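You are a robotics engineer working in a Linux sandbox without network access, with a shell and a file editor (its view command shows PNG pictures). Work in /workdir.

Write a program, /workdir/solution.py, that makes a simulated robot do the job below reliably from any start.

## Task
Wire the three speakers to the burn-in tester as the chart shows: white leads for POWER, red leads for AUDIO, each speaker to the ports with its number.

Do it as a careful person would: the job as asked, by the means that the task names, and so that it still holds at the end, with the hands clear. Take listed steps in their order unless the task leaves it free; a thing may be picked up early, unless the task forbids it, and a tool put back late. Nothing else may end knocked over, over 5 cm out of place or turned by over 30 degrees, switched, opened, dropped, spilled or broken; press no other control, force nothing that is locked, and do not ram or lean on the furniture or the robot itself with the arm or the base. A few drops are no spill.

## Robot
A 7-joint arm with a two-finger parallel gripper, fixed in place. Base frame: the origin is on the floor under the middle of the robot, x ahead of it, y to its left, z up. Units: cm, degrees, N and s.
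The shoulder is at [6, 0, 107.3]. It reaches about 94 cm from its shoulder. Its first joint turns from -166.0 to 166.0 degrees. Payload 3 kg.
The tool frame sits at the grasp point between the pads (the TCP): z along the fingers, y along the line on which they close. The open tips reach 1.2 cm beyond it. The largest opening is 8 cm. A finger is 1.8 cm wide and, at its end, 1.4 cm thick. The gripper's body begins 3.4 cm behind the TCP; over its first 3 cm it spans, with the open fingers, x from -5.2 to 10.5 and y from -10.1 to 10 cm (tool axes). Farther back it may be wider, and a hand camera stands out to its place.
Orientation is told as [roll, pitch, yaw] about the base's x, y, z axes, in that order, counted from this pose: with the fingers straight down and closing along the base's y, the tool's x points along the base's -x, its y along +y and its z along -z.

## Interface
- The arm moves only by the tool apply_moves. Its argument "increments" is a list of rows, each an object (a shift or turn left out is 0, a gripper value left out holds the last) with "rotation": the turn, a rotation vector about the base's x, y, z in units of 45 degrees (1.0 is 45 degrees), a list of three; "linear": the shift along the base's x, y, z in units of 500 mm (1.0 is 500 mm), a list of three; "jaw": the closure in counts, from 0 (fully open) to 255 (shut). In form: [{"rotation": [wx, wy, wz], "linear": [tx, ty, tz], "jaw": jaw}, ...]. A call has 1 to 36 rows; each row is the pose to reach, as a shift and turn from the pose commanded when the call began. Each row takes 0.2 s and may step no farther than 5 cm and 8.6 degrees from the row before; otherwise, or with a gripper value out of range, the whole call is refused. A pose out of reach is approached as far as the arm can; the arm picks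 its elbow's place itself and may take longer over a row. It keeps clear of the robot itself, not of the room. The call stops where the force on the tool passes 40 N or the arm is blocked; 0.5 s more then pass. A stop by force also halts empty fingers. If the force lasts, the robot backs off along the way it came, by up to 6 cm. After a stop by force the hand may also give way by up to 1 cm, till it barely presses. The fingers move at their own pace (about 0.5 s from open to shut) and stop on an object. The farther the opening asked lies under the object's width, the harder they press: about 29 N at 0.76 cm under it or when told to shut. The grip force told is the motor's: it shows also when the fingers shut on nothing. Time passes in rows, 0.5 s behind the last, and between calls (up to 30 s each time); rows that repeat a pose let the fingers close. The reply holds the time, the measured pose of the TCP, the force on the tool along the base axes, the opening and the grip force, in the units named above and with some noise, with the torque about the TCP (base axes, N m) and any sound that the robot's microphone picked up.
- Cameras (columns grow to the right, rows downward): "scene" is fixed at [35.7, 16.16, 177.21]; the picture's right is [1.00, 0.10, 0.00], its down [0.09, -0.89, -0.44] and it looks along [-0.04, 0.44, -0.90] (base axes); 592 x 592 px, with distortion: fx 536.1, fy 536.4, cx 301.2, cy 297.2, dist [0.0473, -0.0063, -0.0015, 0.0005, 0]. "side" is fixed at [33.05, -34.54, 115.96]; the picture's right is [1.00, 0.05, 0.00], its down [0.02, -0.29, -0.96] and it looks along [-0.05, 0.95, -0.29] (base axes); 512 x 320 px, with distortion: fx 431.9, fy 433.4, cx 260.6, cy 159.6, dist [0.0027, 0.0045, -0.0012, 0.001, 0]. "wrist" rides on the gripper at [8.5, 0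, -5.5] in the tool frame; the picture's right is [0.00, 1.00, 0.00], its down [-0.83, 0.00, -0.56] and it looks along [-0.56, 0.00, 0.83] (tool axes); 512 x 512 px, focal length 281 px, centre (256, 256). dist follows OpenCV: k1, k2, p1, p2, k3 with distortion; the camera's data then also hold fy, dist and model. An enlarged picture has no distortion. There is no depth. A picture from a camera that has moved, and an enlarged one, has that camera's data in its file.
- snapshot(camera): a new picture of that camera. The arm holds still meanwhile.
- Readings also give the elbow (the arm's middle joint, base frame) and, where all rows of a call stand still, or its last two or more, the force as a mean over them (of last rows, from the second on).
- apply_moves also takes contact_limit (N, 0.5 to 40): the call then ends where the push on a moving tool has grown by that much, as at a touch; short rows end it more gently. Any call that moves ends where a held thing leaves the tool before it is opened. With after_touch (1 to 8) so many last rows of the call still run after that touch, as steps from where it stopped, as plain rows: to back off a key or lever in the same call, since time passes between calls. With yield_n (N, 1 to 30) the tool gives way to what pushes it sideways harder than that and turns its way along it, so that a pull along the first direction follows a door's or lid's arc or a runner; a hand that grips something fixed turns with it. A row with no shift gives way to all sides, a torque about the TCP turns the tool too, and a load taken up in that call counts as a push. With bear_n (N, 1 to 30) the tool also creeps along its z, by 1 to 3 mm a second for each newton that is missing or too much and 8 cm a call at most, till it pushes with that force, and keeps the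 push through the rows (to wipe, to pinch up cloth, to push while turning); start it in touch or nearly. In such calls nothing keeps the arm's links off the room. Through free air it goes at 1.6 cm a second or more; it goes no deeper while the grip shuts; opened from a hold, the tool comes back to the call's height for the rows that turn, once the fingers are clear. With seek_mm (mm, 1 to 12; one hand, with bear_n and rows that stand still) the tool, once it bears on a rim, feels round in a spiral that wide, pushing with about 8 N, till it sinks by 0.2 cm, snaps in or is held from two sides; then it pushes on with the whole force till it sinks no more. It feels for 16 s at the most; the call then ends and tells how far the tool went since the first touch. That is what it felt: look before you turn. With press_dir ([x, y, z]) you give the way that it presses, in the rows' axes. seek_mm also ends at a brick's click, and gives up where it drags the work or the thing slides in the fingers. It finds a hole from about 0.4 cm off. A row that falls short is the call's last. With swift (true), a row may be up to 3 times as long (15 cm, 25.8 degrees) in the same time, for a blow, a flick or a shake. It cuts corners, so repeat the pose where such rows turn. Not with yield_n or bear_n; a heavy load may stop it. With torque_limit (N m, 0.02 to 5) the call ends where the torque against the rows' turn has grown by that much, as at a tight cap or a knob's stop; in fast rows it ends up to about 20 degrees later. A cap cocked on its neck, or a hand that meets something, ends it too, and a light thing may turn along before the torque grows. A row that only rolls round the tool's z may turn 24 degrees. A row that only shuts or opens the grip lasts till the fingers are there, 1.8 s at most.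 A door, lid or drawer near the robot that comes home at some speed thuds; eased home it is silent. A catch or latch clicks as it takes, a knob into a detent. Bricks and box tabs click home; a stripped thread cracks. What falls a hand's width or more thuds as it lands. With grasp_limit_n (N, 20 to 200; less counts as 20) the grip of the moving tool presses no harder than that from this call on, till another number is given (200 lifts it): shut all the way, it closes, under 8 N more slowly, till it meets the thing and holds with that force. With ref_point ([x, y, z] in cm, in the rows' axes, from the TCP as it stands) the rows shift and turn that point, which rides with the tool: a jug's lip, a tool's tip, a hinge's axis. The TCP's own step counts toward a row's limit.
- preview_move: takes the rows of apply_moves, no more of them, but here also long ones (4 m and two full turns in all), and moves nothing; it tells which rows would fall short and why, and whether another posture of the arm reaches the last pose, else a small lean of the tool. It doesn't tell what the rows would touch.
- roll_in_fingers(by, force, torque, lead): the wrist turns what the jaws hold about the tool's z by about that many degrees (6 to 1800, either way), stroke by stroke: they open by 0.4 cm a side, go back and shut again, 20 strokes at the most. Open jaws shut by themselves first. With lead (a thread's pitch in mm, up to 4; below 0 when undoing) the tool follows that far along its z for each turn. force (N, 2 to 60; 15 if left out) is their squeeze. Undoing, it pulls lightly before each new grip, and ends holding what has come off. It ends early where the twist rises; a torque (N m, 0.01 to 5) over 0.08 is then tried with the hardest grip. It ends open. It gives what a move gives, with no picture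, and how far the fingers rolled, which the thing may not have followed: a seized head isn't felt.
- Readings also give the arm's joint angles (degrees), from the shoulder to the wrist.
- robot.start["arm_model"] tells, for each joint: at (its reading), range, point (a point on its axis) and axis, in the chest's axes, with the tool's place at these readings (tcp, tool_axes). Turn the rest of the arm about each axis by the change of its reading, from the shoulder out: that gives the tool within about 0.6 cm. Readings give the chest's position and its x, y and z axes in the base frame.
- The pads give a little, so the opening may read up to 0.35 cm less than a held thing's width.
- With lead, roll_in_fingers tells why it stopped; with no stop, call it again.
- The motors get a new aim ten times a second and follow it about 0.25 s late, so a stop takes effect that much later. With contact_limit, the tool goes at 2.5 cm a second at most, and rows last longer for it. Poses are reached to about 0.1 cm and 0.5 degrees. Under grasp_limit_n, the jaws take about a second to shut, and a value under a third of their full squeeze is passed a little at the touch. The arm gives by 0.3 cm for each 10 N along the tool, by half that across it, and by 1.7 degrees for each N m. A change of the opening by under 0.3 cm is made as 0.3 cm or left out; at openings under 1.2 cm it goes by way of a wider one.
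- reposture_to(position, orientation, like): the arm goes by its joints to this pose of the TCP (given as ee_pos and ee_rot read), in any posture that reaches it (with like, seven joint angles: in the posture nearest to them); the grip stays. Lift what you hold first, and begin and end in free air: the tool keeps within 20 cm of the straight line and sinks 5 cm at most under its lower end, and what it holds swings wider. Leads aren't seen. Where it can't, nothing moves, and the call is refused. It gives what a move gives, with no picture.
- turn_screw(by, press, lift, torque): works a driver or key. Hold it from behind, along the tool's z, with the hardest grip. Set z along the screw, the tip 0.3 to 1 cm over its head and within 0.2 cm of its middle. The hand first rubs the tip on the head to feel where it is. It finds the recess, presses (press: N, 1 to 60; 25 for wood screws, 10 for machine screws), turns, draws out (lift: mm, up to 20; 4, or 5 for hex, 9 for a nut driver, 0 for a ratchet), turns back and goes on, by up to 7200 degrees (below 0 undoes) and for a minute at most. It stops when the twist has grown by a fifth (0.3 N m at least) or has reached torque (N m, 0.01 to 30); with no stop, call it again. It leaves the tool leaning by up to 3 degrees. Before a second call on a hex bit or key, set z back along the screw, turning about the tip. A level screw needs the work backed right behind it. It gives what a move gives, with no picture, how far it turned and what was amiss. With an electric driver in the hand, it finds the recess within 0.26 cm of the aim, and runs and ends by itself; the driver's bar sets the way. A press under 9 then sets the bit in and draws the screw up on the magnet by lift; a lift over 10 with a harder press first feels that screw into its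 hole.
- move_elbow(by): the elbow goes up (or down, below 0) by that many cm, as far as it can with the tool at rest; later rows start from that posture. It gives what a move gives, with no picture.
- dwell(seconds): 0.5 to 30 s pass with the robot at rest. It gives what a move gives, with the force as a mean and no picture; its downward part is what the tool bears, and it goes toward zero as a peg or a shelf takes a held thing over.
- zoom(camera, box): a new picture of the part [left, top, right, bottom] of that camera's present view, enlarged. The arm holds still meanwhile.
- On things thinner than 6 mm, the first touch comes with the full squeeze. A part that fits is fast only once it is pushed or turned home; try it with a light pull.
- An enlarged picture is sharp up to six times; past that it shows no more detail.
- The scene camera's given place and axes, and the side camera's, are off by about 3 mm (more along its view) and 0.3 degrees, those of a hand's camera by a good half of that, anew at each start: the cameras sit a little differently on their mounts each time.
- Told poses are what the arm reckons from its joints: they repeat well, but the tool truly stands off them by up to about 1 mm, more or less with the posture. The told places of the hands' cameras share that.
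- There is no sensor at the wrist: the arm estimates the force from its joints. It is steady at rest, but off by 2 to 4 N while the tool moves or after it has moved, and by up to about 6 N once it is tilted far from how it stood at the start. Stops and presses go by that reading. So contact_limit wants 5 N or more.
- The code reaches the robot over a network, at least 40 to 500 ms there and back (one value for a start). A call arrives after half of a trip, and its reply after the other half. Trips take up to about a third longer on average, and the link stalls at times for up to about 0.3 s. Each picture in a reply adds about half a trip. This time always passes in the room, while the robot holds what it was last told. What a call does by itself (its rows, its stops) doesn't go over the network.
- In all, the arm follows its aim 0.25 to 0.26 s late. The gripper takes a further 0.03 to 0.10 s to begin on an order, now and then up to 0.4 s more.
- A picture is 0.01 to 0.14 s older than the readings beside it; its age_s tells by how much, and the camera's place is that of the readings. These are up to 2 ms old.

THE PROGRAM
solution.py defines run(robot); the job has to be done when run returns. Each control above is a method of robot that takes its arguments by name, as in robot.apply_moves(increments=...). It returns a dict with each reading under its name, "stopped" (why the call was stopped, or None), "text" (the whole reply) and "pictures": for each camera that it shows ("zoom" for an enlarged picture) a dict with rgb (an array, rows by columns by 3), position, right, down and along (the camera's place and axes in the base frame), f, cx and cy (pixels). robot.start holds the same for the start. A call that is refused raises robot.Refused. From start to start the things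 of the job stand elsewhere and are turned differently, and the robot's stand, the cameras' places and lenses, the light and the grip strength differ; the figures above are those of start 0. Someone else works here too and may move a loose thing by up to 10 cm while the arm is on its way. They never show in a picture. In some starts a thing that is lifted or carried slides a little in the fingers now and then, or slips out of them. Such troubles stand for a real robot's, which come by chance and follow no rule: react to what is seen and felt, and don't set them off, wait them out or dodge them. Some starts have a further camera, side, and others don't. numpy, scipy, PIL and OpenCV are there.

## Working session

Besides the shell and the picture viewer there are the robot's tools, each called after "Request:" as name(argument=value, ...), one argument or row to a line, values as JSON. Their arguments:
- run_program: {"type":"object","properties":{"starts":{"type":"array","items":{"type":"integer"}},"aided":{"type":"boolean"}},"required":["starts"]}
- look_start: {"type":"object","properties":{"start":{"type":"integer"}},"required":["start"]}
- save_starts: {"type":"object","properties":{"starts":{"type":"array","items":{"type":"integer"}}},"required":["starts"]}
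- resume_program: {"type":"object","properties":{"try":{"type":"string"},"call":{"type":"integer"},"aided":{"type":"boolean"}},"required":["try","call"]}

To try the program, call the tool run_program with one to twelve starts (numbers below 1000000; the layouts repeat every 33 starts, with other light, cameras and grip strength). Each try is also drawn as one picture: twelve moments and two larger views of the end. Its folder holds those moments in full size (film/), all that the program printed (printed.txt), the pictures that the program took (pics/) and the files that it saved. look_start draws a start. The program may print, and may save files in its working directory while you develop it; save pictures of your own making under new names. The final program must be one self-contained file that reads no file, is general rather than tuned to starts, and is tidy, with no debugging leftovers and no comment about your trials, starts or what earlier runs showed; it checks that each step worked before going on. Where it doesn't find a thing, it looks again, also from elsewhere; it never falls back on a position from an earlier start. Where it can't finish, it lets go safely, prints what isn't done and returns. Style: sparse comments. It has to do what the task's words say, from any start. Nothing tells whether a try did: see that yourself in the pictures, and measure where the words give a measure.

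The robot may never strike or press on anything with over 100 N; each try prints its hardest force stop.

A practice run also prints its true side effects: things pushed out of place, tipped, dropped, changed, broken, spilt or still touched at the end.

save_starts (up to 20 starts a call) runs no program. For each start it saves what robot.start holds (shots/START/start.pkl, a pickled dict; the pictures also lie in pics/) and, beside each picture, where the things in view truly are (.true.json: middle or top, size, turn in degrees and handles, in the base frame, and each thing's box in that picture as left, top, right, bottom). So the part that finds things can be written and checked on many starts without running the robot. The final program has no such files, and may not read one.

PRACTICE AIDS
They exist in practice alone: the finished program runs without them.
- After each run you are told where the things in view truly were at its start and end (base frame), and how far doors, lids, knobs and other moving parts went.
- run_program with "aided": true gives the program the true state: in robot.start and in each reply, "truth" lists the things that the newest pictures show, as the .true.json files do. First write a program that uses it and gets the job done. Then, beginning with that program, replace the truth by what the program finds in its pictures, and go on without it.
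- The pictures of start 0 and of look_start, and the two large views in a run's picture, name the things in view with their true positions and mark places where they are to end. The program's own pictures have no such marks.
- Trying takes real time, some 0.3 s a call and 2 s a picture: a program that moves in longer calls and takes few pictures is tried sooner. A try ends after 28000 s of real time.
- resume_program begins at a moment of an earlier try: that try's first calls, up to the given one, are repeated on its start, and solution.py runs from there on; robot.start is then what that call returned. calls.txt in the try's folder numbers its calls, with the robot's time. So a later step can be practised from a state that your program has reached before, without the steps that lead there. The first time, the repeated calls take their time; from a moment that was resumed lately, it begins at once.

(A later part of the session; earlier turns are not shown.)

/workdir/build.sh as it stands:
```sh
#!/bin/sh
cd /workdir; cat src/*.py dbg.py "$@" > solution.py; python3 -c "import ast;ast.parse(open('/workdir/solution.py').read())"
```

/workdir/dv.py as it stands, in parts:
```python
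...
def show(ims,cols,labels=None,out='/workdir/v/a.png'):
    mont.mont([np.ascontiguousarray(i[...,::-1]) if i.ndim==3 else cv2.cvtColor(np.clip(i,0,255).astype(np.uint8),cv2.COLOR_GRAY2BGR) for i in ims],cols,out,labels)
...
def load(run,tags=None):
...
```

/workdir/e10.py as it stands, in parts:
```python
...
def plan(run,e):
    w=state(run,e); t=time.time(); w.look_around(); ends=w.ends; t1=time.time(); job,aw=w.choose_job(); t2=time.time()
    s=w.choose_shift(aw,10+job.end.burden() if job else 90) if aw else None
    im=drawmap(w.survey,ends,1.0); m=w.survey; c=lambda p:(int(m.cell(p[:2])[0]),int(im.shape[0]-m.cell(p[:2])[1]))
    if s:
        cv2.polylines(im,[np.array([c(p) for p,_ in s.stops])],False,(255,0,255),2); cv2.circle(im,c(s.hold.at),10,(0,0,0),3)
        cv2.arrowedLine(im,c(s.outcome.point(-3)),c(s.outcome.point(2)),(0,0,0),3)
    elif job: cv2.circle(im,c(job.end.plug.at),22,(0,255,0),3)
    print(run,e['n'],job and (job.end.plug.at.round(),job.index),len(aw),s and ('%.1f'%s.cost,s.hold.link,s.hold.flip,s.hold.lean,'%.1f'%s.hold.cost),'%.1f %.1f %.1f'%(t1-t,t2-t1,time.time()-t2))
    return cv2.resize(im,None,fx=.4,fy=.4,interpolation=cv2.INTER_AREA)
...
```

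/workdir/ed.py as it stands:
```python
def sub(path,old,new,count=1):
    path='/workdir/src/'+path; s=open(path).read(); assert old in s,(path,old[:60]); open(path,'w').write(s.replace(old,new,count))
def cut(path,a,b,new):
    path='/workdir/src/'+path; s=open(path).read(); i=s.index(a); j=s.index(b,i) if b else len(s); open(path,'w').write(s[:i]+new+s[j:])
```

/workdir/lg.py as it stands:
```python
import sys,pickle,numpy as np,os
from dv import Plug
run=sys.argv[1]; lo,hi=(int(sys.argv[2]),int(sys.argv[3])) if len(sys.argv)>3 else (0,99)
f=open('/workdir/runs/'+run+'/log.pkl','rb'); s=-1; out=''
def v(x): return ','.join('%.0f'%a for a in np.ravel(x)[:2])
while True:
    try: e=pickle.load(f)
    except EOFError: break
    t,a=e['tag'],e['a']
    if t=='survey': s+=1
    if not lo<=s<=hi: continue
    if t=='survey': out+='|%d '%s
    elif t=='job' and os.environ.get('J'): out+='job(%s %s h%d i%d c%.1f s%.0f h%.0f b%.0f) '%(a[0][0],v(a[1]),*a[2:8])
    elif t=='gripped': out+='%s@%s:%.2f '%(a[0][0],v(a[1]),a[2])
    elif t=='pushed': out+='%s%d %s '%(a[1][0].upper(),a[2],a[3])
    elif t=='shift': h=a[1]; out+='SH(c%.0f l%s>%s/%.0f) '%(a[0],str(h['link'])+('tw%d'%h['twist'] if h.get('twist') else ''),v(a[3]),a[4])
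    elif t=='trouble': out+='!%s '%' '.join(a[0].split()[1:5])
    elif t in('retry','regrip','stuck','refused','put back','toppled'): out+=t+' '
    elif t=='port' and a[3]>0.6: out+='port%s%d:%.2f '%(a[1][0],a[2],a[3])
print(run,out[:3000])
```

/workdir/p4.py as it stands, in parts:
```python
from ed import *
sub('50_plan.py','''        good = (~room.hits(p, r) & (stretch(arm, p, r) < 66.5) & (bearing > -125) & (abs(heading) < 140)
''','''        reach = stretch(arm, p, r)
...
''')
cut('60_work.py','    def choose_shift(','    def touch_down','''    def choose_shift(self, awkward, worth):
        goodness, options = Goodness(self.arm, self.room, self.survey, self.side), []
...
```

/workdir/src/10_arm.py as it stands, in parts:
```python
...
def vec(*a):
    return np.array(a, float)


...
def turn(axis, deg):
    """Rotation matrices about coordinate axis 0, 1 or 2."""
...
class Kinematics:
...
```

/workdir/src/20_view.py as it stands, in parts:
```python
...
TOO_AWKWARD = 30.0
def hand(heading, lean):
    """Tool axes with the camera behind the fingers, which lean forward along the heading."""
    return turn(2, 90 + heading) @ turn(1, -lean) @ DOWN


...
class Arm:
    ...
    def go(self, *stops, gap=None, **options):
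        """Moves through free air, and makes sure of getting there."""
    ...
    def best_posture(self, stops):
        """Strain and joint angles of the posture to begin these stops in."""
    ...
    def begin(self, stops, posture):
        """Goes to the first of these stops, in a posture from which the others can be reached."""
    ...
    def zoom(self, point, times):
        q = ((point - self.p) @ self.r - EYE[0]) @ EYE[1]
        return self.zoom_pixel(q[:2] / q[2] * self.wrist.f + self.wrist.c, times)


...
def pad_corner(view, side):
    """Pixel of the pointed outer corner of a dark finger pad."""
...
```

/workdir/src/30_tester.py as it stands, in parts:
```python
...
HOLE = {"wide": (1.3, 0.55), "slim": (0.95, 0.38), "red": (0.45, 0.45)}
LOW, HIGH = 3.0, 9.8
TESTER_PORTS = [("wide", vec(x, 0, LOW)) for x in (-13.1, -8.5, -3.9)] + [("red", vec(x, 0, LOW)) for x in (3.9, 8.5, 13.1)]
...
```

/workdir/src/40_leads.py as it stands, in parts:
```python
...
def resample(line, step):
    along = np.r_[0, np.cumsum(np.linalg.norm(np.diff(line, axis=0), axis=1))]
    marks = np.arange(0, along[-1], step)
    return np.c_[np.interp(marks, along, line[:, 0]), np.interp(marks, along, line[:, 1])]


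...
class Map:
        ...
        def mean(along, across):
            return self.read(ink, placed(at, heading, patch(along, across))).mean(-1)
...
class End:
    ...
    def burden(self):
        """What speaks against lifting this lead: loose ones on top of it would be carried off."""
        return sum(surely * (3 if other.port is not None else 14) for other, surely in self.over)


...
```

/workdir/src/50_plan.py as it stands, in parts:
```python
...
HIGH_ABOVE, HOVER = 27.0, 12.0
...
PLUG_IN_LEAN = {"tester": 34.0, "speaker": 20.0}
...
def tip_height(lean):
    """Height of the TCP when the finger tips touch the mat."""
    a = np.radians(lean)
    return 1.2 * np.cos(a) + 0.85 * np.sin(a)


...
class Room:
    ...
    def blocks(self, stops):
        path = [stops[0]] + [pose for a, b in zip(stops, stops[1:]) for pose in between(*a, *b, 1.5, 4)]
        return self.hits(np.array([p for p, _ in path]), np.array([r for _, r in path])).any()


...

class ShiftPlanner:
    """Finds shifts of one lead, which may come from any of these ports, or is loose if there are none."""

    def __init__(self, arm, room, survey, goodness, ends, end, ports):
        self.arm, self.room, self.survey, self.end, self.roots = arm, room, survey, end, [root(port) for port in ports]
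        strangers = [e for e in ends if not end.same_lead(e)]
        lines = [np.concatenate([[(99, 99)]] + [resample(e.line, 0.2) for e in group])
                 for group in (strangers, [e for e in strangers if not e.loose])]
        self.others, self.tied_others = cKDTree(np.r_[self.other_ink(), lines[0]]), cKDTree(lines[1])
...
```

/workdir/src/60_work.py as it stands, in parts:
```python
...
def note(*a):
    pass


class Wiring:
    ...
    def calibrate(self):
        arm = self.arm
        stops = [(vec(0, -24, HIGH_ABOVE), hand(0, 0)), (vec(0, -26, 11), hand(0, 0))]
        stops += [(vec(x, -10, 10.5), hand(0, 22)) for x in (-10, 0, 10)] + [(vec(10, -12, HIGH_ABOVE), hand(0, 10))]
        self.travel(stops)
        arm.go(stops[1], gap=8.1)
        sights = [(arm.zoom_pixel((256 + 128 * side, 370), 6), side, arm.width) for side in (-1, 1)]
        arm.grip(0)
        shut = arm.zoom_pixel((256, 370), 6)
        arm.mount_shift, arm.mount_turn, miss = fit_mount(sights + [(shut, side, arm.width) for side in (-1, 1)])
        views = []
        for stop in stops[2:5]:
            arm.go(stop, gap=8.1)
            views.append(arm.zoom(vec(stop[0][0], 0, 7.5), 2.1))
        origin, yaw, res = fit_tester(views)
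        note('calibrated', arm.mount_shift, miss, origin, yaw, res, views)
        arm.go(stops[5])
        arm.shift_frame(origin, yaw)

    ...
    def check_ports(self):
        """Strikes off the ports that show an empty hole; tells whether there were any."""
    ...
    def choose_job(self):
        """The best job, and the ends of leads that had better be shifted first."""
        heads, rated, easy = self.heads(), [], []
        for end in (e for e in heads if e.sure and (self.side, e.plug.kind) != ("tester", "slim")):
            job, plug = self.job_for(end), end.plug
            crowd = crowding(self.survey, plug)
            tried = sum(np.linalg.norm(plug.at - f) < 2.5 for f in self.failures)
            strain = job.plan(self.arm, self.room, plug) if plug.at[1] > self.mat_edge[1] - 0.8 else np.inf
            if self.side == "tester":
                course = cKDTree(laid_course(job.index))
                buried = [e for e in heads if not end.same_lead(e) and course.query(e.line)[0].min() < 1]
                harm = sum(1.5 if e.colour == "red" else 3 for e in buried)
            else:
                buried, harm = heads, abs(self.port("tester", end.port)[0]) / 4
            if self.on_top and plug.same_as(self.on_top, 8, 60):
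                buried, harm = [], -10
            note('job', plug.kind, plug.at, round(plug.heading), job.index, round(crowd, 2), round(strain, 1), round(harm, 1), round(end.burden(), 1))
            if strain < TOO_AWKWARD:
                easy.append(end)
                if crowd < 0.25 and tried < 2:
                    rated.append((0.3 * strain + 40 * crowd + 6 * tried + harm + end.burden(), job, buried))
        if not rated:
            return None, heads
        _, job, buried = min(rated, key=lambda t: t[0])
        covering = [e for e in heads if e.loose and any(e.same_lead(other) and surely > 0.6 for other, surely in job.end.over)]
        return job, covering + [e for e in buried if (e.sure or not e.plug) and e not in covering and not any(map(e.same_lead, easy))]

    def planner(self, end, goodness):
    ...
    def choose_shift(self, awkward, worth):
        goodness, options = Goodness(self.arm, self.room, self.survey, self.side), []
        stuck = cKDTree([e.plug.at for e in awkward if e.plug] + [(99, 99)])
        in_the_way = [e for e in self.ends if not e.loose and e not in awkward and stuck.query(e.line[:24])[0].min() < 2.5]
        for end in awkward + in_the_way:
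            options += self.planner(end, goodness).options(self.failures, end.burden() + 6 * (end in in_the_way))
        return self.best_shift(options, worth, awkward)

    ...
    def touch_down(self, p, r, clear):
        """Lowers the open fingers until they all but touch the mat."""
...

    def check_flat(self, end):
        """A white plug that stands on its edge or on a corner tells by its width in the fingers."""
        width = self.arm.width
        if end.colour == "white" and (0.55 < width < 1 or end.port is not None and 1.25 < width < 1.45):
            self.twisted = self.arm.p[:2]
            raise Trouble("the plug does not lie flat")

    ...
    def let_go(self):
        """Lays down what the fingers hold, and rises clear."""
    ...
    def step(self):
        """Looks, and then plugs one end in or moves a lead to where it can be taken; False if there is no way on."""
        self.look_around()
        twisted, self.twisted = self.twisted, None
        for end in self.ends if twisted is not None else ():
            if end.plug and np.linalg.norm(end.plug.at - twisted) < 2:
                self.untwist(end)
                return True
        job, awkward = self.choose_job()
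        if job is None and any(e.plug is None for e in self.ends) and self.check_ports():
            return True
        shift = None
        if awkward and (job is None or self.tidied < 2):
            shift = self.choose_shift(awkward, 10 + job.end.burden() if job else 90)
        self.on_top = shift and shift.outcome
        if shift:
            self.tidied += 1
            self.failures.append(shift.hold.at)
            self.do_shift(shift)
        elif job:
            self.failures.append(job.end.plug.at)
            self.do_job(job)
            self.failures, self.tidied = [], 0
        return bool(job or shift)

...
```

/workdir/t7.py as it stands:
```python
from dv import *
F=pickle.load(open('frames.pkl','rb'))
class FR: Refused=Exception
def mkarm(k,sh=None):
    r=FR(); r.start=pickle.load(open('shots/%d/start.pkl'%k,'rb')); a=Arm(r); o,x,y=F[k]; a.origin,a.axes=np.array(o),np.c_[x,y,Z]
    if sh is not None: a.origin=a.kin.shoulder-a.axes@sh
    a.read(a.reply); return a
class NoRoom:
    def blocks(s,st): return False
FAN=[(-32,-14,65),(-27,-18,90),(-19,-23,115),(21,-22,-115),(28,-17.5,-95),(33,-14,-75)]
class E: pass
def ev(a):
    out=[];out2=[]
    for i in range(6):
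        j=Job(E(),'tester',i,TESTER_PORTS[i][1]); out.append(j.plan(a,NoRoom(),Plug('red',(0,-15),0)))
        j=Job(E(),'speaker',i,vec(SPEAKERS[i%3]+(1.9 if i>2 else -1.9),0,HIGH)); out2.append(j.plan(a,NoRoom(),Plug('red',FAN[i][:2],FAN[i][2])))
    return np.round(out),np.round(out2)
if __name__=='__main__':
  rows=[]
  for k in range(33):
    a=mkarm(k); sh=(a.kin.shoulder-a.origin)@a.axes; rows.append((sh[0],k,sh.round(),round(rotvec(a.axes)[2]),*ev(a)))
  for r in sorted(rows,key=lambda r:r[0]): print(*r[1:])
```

```bash
cd /workdir; cat > x5.py <<'E'

def run(robot):
    def st(tag):
        z=robot.zoom(camera='wrist',box=[196,290,316,410]); cv2.imwrite(tag+'.png',z['pictures']['zoom']['rgb'][...,::-1]); s=robot.snapshot(camera='wrist')
        p=vec(*s['ee_pos']); t=min([x for x in s['truth'] if 'plug' in x['name']],key=lambda x:np.linalg.norm(vec(*x['centre'])-p))
        print(tag,p,s['ee_rot'],s['force'],s['wrist_torque'],s['grip_width'],t['centre'],t['yaw'])
    st('a')
    for j in (215,222,228,235,255):
        r=robot.apply_moves(increments=[{'jaw':j}]*2); st('b%d'%j)
E
./build.sh x5.py; sed -n '150,163p' runs/030_start115/calls.txt | tr '\n' ';'
```

```text
150 201.1 s reposture_to;151 201.1 s zoom;152 201.2 s zoom;153 201.3 s zoom;154 203.0 s zoom;155 206.2 s reposture_to;156 207.8 s apply_moves;157 207.8 s zoom;158 209.1 s apply_moves;159 212.1 s apply_moves;160 213.1 s apply_moves;161 214.0 s apply_moves;162 215.1 s apply_moves;163 216.5 s apply_moves;
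```

Request:
resume_program(
  try="030_start115",
  call=160,
  aided=true,
)

```text
start 115: the program crashed; ended at 213 s after 2 calls; force stops 0; side effects: none; picture: runs/031_start115/film.png
truly, at the start (base frame, cm): white power lead middle [4.4, 61.5, 74.2]; wide white plug middle [-5.8, 72.7, 74.4], turned 42.0 degrees; slim white plug middle [14.4, 50.3, 74.4], turned -138.0 degrees; red audio lead middle [35.2, 35.3, 74.2]; red plug middle [23.7, 45.4, 74.5], turned 49.0 degrees; red plug middle [46.8, 25.1, 74.5], turned -131.0 degrees; white power lead middle [7.5, 66.1, 74.2]; wide white plug middle [-3.2, 76.8, 74.4], turned 45.0 degrees; slim white plug middle [18.1, 55.4, 74.4], turned -135.0 degrees; red audio lead middle [33.4, 56.6, 74.2]; red plug middle [23.0, 67.9, 74.5], turned 43.0 degrees; red plug middle [43.8, 45.2, 74.5], turned -138.0 degrees; white power lead middle [21.0, 65.3, 74.4]; wide white plug middle [7.1, 71.3, 74.4], turned 66.0 degrees; slim white plug middle [34.7, 59.2, 74.5], turned -115.0 degrees; red audio lead middle [39.1, 45.8, 74.2]
truly, at the end (base frame, cm): white power lead middle [16.4, 60.9, 74.9]; wide white plug middle [28.4, 67.9, 76.9], turned -45.0 degrees; slim white plug middle [3.2, 63.4, 74.4], turned 51.0 degrees; red audio lead middle [35.2, 35.3, 74.2]; red plug middle [23.7, 45.4, 74.5], turned 49.0 degrees; red plug middle [46.8, 25.1, 74.5], turned -131.0 degrees; white power lead middle [13.0, 65.7, 74.9]; wide white plug middle [25.2, 71.1, 76.9], turned -44.0 degrees; slim white plug middle [0.9, 71.1, 74.4], turned 36.0 degrees; red audio lead middle [37.2, 43.0, 74.9]; red plug middle [45.4, 32.7, 74.5], turned -111.0 degrees; red plug middle [40.6, 56.0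, 77.0], turned -44.0 degrees; white power lead middle [9.8, 71.0, 74.8]; wide white plug middle [21.9, 74.4, 76.9], turned -45.0 degrees; slim white plug middle [0.6, 79.7, 74.4], turned 15.0 degrees; red audio lead middle [39.1, 45.8, 74.2]
Traceback (most recent call last):
  File "solution.py", line 1523, in run
    st('a')
    ~~^^^^^
  File "solution.py", line 1521, in st
    p=vec(*s['ee_pos']); t=min([x for x in s['truth'] if 'plug' in x['name']],key=lambda x:np.linalg.norm(vec(*x['centre'])-p))
           ~^^^^^^^^^^
KeyError: 'ee_pos'
```

```bash
cd /workdir; cat > x5.py <<'E'

def run(robot):
    def st(tag,s):
        z=robot.zoom(camera='wrist',box=[196,290,316,410]); cv2.imwrite(tag+'.png',z['pictures']['zoom']['rgb'][...,::-1])
        p=vec(*s['ee_pos']); t=min([x for x in z['truth'] if 'plug' in x['name']],key=lambda x:np.linalg.norm(vec(*x['centre'])-p))
        print(tag,p,s['force'],s['wrist_torque'],s['grip_width'],t['centre'],t['yaw'])
    st('a',robot.start)
    for j in (215,222,228,235,255):
        st('b%d'%j,robot.apply_moves(increments=[{'jaw':j}]*2))
E
./build.sh x5.py
```

```text
(no output)
```

Request:
resume_program(
  try="030_start115",
  call=160,
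  aided=true,
)

```text
start 115: the program ran to its end; ended at 219 s after 11 calls; force stops 1, the hardest at 48 N; side effects: audio lead b is still touched; picture: runs/032_start115/film.png
truly, at the start (base frame, cm): white power lead middle [4.4, 61.5, 74.2]; wide white plug middle [-5.8, 72.7, 74.4], turned 42.0 degrees; slim white plug middle [14.4, 50.3, 74.4], turned -138.0 degrees; red audio lead middle [35.2, 35.3, 74.2]; red plug middle [23.7, 45.4, 74.5], turned 49.0 degrees; red plug middle [46.8, 25.1, 74.5], turned -131.0 degrees; white power lead middle [7.5, 66.1, 74.2]; wide white plug middle [-3.2, 76.8, 74.4], turned 45.0 degrees; slim white plug middle [18.1, 55.4, 74.4], turned -135.0 degrees; red audio lead middle [33.4, 56.6, 74.2]; red plug middle [23.0, 67.9, 74.5], turned 43.0 degrees; red plug middle [43.8, 45.2, 74.5], turned -138.0 degrees; white power lead middle [21.0, 65.3, 74.4]; wide white plug middle [7.1, 71.3, 74.4], turned 66.0 degrees; slim white plug middle [34.7, 59.2, 74.5], turned -115.0 degrees; red audio lead middle [39.1, 45.8, 74.2]
truly, at the end (base frame, cm): white power lead middle [16.4, 60.9, 74.9]; wide white plug middle [28.4, 67.9, 76.9], turned -45.0 degrees; slim white plug middle [3.2, 63.4, 74.4], turned 51.0 degrees; red audio lead middle [35.4, 35.2, 74.2]; red plug middle [23.8, 45.4, 74.5], turned 48.0 degrees; red plug middle [47.0, 25.0, 74.5], turned -131.0 degrees; white power lead middle [13.0, 65.7, 74.9]; wide white plug middle [25.2, 71.1, 76.9], turned -44.0 degrees; slim white plug middle [0.9, 71.1, 74.4], turned 36.0 degrees; red audio lead middle [37.2, 43.0, 74.9]; red plug middle [45.4, 32.7, 74.5], turned -111.0 degrees; red plug middle [40.6, 56.0, 77.0],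 turned -44.0 degrees; white power lead middle [9.8, 71.0, 74.8]; wide white plug middle [21.9, 74.4, 76.9], turned -45.0 degrees; slim white plug middle [0.6, 79.7, 74.4], turned 15.0 degrees; red audio lead middle [39.1, 45.8, 74.2]
a [45.46 26.21 75.75] [0.0, -0.3, 0.2] [0.18, -0.12, -0.1] 2.0 [46.8, 25.1, 74.5] -131.0
b215 [45.46 26.21 75.75] [0.0, -0.3, 0.2] [0.18, -0.12, -0.11] 1.3 [46.8, 25.1, 74.5] -131.0
b222 [45.46 26.21 75.75] [0.0, -0.3, 0.2] [0.17, -0.12, -0.11] 1.0 [46.8, 25.1, 74.5] -131.0
b228 [45.46 26.22 75.75] [0.1, -0.2, 0.2] [0.18, -0.11, -0.1] 1.0 [46.8, 25.1, 74.5] -131.0
b235 [45.41 26.35 75.92] [-2.2, 0.5, 7.9] [0.05, -0.01, -0.15] 0.47 [46.9, 25.1, 74.5] -133.0
b255 [45.4  26.32 75.91] [-1.2, -2.1, 2.0] [0.26, -0.2, 0.03] 0.42 [47.0, 25.0, 74.5] -131.0
```

```bash
cd /workdir; python3 - <<'E'
from dv import *
for run in sorted(glob.glob('runs/030_*')+glob.glob('runs/017_*')):
    L=load(run,['gripped','calibrated'])
    G=[e for e in L if e['tag']=='gripped']
    if not G: continue
    c=L[0]['a']; o=G[0]['origin']
    d=[(e['p'][0],e['p'][2]+o[2]-74-tip_height(np.degrees(np.arccos(min(1,-e['r'][2,2]))))) for e in G if e['a'][0]!='cable']
    print(run[5:],'z%.2f'%(o[2]-74),c[0],'%.1f %.2f'%(c[1],c[4]),' '.join('%.0f:%.0f'%(x,100*z) for x,z in sorted(d)))
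E
```

```text
017_start11 z0.09 [-0.07  0.07 -0.33] 4.2 0.16 -35:5 -34:8 -32:5 -26:6 -19:7 -19:8 -7:5 4:7 21:5 27:2 29:2 31:4
017_start18 z0.19 [0.01 0.26 0.18] 5.4 0.18 -34:8 -32:6 -29:8
017_start2 z0.21 [ 0.03 -0.02  0.08] 2.1 0.17 -32:12 -31:14 -30:14 -27:11 -27:12 -19:7 -2:14 -1:14 5:14 21:18 29:7 33:10
017_start20 z0.15 [ 0.06 -0.05  0.07] 2.8 0.17 -32:12 -30:4 -28:5 -26:1 -20:4 -14:12 1:0 3:12 11:5 21:4 27:4 34:4
017_start22 z0.12 [0.02 0.07 0.2 ] 7.7 0.24 -31:3 -30:7 -28:1 -26:2 -26:1 -18:2 -18:1 -4:5 3:5 4:3 4:5 5:9 6:6 6:4 6:3 6:5 6:3 21:4 27:6 27:4 41:9
017_start7 z0.15 [-0.02  0.23 -0.25] 2.9 0.18 -31:6 -31:13 -26:7 -19:5 -15:5 -6:14 -3:12 1:6 4:11 20:7 28:6 32:10
017_start9 z0.04 [-0.03  0.07 -0.12] 4.3 0.16 -32:1 -30:-3 -27:-3 -25:-1 -20:-2 1:4 6:20 8:5 18:5 21:4 29:7 32:0
030_start105 z0.15 [0.01 0.08 0.22] 3.5 0.36 -32:8 -32:9 -28:0 -28:7 -19:2 -11:4 6:9 14:-2 19:9 27:7 27:9 34:10
030_start107 z0.06 [-0.03  0.26  0.13] 2.7 0.19 -34:14 -32:6 -29:5 -28:6 -25:5 -18:5 -1:7 1:7 12:6 26:4 28:4 31:4
030_start109 z0.08 [ 0.01 -0.09 -0.17] 2.7 0.29 -33:5 -31:1 -27:3 -19:5 -19:3 -12:5 0:4 5:6 20:3 25:3 27:6 34:5
030_start111 z0.09 [-0.12  0.19 -0.05] 5.0 0.19 -35:-3 -31:0 -29:-4 -28:-1 -26:0 -19:0 2:3 4:1 21:10 29:13 29:5 34:4
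030_start112 z0.16 [ 0.11 -0.    0.06] 9.5 0.38 -32:4 -31:14 -31:3 -28:5 -27:3 -18:5 -0:11 19:7 20:4 27:6 27:3 30:4
030_start115 z0.30 [ 0.04 -0.08  0.22] 14.2 0.18 -31:20 -31:25 -30:24 -25:19 -20:24 -18:24 1:23 10:19 20:27 26:17 29:48 29:25 32:23 33:37 33:36 37:47
030_start117 z0.12 [ 0.06  0.25 -0.03] 5.2 0.13 -34:5 -32:4 -29:7 -7:8 8:9
030_start118 z0.19 [-0.03  0.15 -0.07] 3.5 0.32 -33:11 -32:8 -32:10 -27:8 -19:14 -12:15 20:5 25:8 26:16 29:7 34:9 35:43
030_start120 z0.06 [ 0.14  0.25 -0.01] 2.7 0.30 -30:1 -28:0 -26:1 -26:1 -23:10 -21:2 -9:5 -4:5 4:5 20:7 26:17 27:4 34:4
030_start124 z0.22 [ 0.08 -0.02  0.08] 3.4 0.34 -33:13 -32:20 -29:15 -25:16 -25:6 -19:13 -1:22 3:14 12:5 20:5 29:14 29:7 29:12
030_start127 z0.17 [-0.09  0.03  0.11] 14.8 0.25 -34:10 -31:35 -28:8 -28:11 -20:6 -16:8 0:5 17:5 27:7 29:13 29:4 32:4
030_start129 z0.05 [-0.03  0.26  0.1 ] 4.1 0.14 -33:3 -32:1 -31:-1 -26:3 -23:2 -7:2 -5:3 -5:4 11:3 20:8 27:7 28:8 32:4 35:9
```

```bash
cd /workdir; ls runs/030_start115/pics | head -12 | tr '\n' ' '; cat > t15.py <<'E'
from dv import *
class V: pass
ims=[];lab=[]
for run in ('030_start115','030_start127','030_start112','030_start120'):
    fs=sorted(glob.glob('runs/%s/pics/*zoom*.png'%run))[:3]
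    for f,side in zip(fs+fs[-1:],(-1,1,-1,1)):
        v=V(); v.rgb=cv2.imread(f)[...,::-1].copy(); c=pad_corner(v,side); im=v.rgb.copy(); cv2.circle(im,(int(c[0]),int(c[1])),6,(255,0,0),1)
        x,y=np.clip(c.astype(int),90,420); ims.append(im[y-90:y+90,x-90:x+90]); lab.append('%s %d,%d'%(run[-3:],*c))
show(ims,8,lab)
E
python3 t15.py
```

```text
000_scene.json 000_scene.png 000_side.json 000_side.png 000_wrist.json 000_wrist.png 002_wrist.json 002_wrist.png 006_zoom.json 006_zoom.png 007_zoom.json 007_zoom.png 
```

View /workdir/v/a.png

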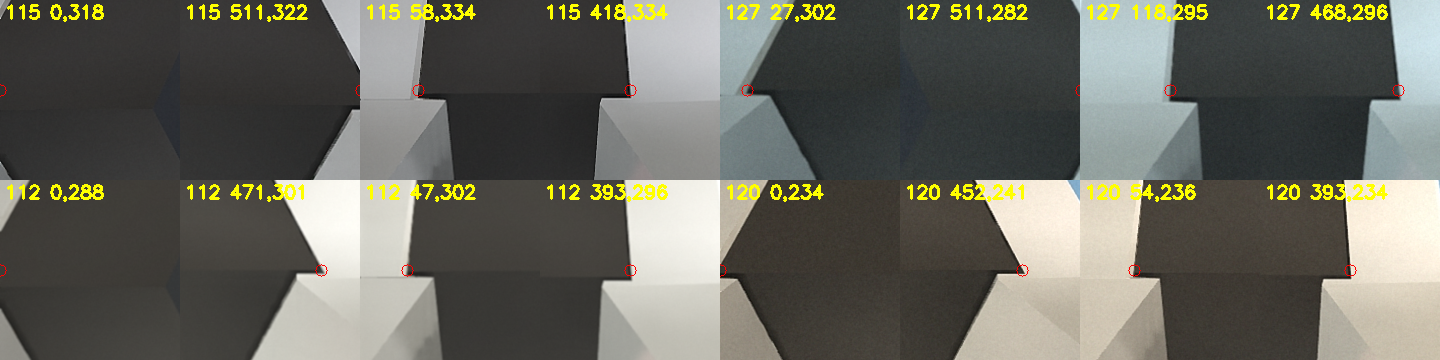

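```bash
cd /workdir; python3 - <<'E'
from dv import *
def elb(q): q=np.atleast_2d(q); return (turn(2, q[:, 0]) @ turn(1, q[:, 1]) @ turn(2, q[:, 2]) @ Kinematics.UPPER)[0].round()
for e in load('030_start124'):
    if 122<=e['n']<=126 or e['tag']=='refused': print(e['n'],e['tag'],e['p'].round(1),e['q'].round(),elb(e['q']),*([e['a'][1].round(),elb(e['a'][1])] if e['tag']=='refused' else []))
E
sed -n '120,124p' runs/030_start124/log.txt | cut -c1-200
```

```text
122 close [29.3 -8.8 12. ] [-83. -27. 114. 147. -32.   8.  95.] [ 5. 18. 27.]
123 gripped [29.  -9.1  1.4] [-96. -46. 130. 142. -24.  -4. 101.] [ 9. 26. 18.]
124 held [ 8.7 -7.  13.9] [  3.  25.  60. 151.  54. -33. -49.] [16.  8. 27.]
125 inhand [ 8.7 -7.  13.9] [  3.  25.  60. 151.  54. -33. -49.] [16.  8. 27.]
126 trouble [  8.6 -11.   10.1] [ 68.  18. -14. 162.   3. -33.   7.] [ 8. 15. 28.]
241 refused [  4.9 -17.   48. ] [-70.  32. 139. 117. -14.  99.  30.] [ 9. -9. 30.] [ -3. -42.  46. 159.  11.  53.  82.] [-17.   7.  27.]
242 refused [  8.  -19.8  32. ] [-17. -29.  67. 129.  11.  96.  38.] [-10.  11.  29.] [ -3. -42.  46. 159.  11.  53.  82.] [-17.   7.  27.]
243 refused [ 11.9 -19.7  32. ] [-11. -33.  57. 136.  10.  86.  51.] [-12.   9.  29.] [ -3. -42.  46. 159.  11.  53.  82.] [-17.   7.  27.]
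244 refused [ 11.9 -19.7  32. ] [-11. -33.  57. 136.  10.  86.  51.] [-12.   9.  29.] [ -6. -39.  49. 152.  11.  63.  73.] [-15.   8.  28.]
245 refused [ 20.6 -21.2  27. ] [ -1. -40.  44. 159.   8.  53.  84.] [-16.   6.  28.] [ -3. -42.  46. 159.  11.  53.  82.] [-17.   7.  27.]
119 t228 job red [ 11.29 -18.26] 103 4 0.00 8.50 3.00 2.7
120 t228 job red [  1.07 -17.15] 108 4 0.00 8.80 3.00 0.8
121 t228 job red [30.3 -8.5] -73 4 0.00 6.60 -10 0.8
122 t235 close (array([ 0.23, -0.23]), -2)
123 t243 gripped red [29.04 -9.13  1.37] 0.86
```

```bash
cd /workdir; cat > p5.py <<'E'
from ed import *
sub('60_work.py','256 + 128 * side','256 + 146 * side')
sub('30_tester.py','LOW, HIGH = 3.0, 9.8','LOW, HIGH = 3.1, 9.9')
sub('50_plan.py','''class ShiftPlanner:''','''def raking_stops(at):
    """Shut fingers come down between the tester and a lead at its foot, and draw that lead out."""
    r = hand(0, PLUG_IN_LEAN["tester"])
    p = vec(at[0], min(at[1] + 1.1, -2.2), tip_height(PLUG_IN_LEAN["tester"]))
    return [(p + vec(0, y, z), r) for y, z in ((-7, HIGH_ABOVE), (-1.5, 5), (0, 0), (-1, 0), (-9, 0), (-8.5, 3))]


class ShiftPlanner:''')
sub('60_work.py','''        """The best job, and the ends of leads that had better be shifted first."""''','''        """The best job, the ends of leads that had better be shifted first, and those that it would shut in."""''')
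sub('60_work.py','''        if not rated:
            return None, heads
''','''        hard = [e for e in heads if not any(map(e.same_lead, easy))]
        cornered = [e for e in hard if e.loose and ((abs(e.line[:, 0]) < 20) & (e.line[:, 1] > -6)).mean() > 0.5]
        if not rated:
            return None, heads, cornered
''')
sub('60_work.py','''e not in covering and not any(map(e.same_lead, easy))]
''','''e not in covering and e in hard], cornered
''')
sub('60_work.py','''    def check_flat(self''','''    def rake(self, end):
        """Draws a lead away from the tester's foot, if the fingers can get at it."""
        arm, line = self.arm, resample(end.line, 1.0)
        cost = [10 * max(at[1], -3.3) + 0.05 * abs(i - len(line) / 2) + 5 * self.tries_at(at) for i, at in enumerate(line)]
        for at in line[np.argsort(cost)]:
            stops = raking_stops(at)
            if at[1] < -7 or self.room.blocks([(p - 0.6 * Y, r) for p, r in stops]):
                continue
            strain, posture = arm.best_posture(stops)
            if strain < TOO_AWKWARD:
                note('rake', at, strain)
                self.failures.append(at)
                arm.begin(stops, posture)
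                arm.go(stops[1], gap=0)
                self.touch_down(*stops[2], 1.0)
                arm.go(*stops[3:5], contact_limit=12)
                arm.go(stops[5])
                self.let_go()
                return True
        return False

    def tries_at(self, at):
        return sum(np.linalg.norm(at - failure) < 2.5 for failure in self.failures)

    def check_flat(self''')
sub('60_work.py','''            tried = sum(np.linalg.norm(plug.at - f) < 2.5 for f in self.failures)
''','''            tried = self.tries_at(plug.at)
''')
cut('60_work.py','''        job, awkward = self.choose_job()''','''        self.on_top = shift and''','''        job, awkward, cornered = self.choose_job()
        if job is None and any(e.plug is None for e in self.ends) and self.check_ports():
            return True
        shift = None
        if cornered and (job is None or self.tidied < 4):
            shift = self.choose_shift(cornered, 20)
            if not shift and self.rake(cornered[0]):
                self.tidied += 1
                return True
        if not shift and awkward and (job is None or self.tidied < 2):
            shift = self.choose_shift(awkward, 10 + job.end.burden() if job else 90)
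''')
E
PYTHONPATH=. python3 p5.py; sed -i 's/job,aw=w.choose_job()/job,aw,co=w.choose_job()/' e10.py; sed -i "s/'put back','toppled'/'put back','rake'/" lg.py; ./build.sh; cat > t16.py <<'E'
from t7 import *
for k in range(33):
    t=json.load(open(glob.glob('shots/%d/pics/*scene*.true.json'%k)[0])); t=t if isinstance(t,list) else t['things']; o,x,y=F[k]; out=[]
    for l in t:
        if 'lead' in l['name'] and 'corners' in l:
            c=(np.array(l['corners'])-o)@np.c_[x,y]; m=(np.array(l['centre'])-o)@np.c_[x,y]
            if m[1]>-6.5: out.append((l['name'][0],c[:2].round().astype(int).tolist()))
    if out: print(k,out)
E
python3 t16.py
```

```text
0 [('r', [[21, -6], [21, -6]]), ('w', [[-1, -6], [-1, -6]])]
1 [('w', [[-2, -6], [-2, -6]]), ('r', [[28, -13], [35, -15]])]
2 [('w', [[-25, -5], [1, -4]])]
3 [('w', [[-29, -9], [-4, -3]]), ('w', [[2, -7], [2, -7]])]
4 [('r', [[40, -8], [40, -8]])]
5 [('w', [[-21, -3], [5, -4]])]
6 [('r', [[26, -6], [26, -6]])]
7 [('w', [[-30, -8], [-5, -4]]), ('w', [[-7, -9], [-7, -9]])]
8 [('r', [[21, -9], [21, -9]])]
9 [('r', [[-1, -2], [25, -3]]), ('w', [[2, -7], [2, -7]])]
10 [('w', [[-20, -7], [6, -3]]), ('w', [[-6, -2], [-6, -2]])]
11 [('w', [[8, -6], [8, -6]]), ('r', [[22, -5], [22, -5]])]
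12 [('r', [[-4, -10], [21, -3]])]
13 [('w', [[-5, -10], [-5, -10]])]
15 [('r', [[-3, -3], [23, 1]])]
16 [('r', [[20, -6], [20, -6]])]
17 [('r', [[21, -6], [21, -6]]), ('r', [[0, -7], [25, -1]])]
18 [('r', [[-6, -3], [20, -1]])]
19 [('r', [[-2, -3], [24, 1]])]
20 [('w', [[5, -7], [5, -7]]), ('r', [[-7, 0], [19, -1]]), ('w', [[-4, -7], [-4, -7]])]
21 [('w', [[8, -7], [8, -7]]), ('w', [[-22, -10], [3, -3]]), ('r', [[25, -4], [25, -4]])]
22 [('r', [[-3, -4], [22, 1]])]
23 [('w', [[-24, -4], [2, -2]])]
24 [('w', [[-1, -3], [-1, -3]]), ('r', [[22, -3], [22, -3]])]
26 [('r', [[-7, -7], [18, -2]])]
28 [('w', [[-22, -7], [4, -5]])]
29 [('w', [[3, -5], [3, -5]])]
31 [('w', [[4, -7], [4, -7]]), ('r', [[14, -4], [38, 6]])]
32 [('w', [[-7, -11], [-7, -11]])]
```

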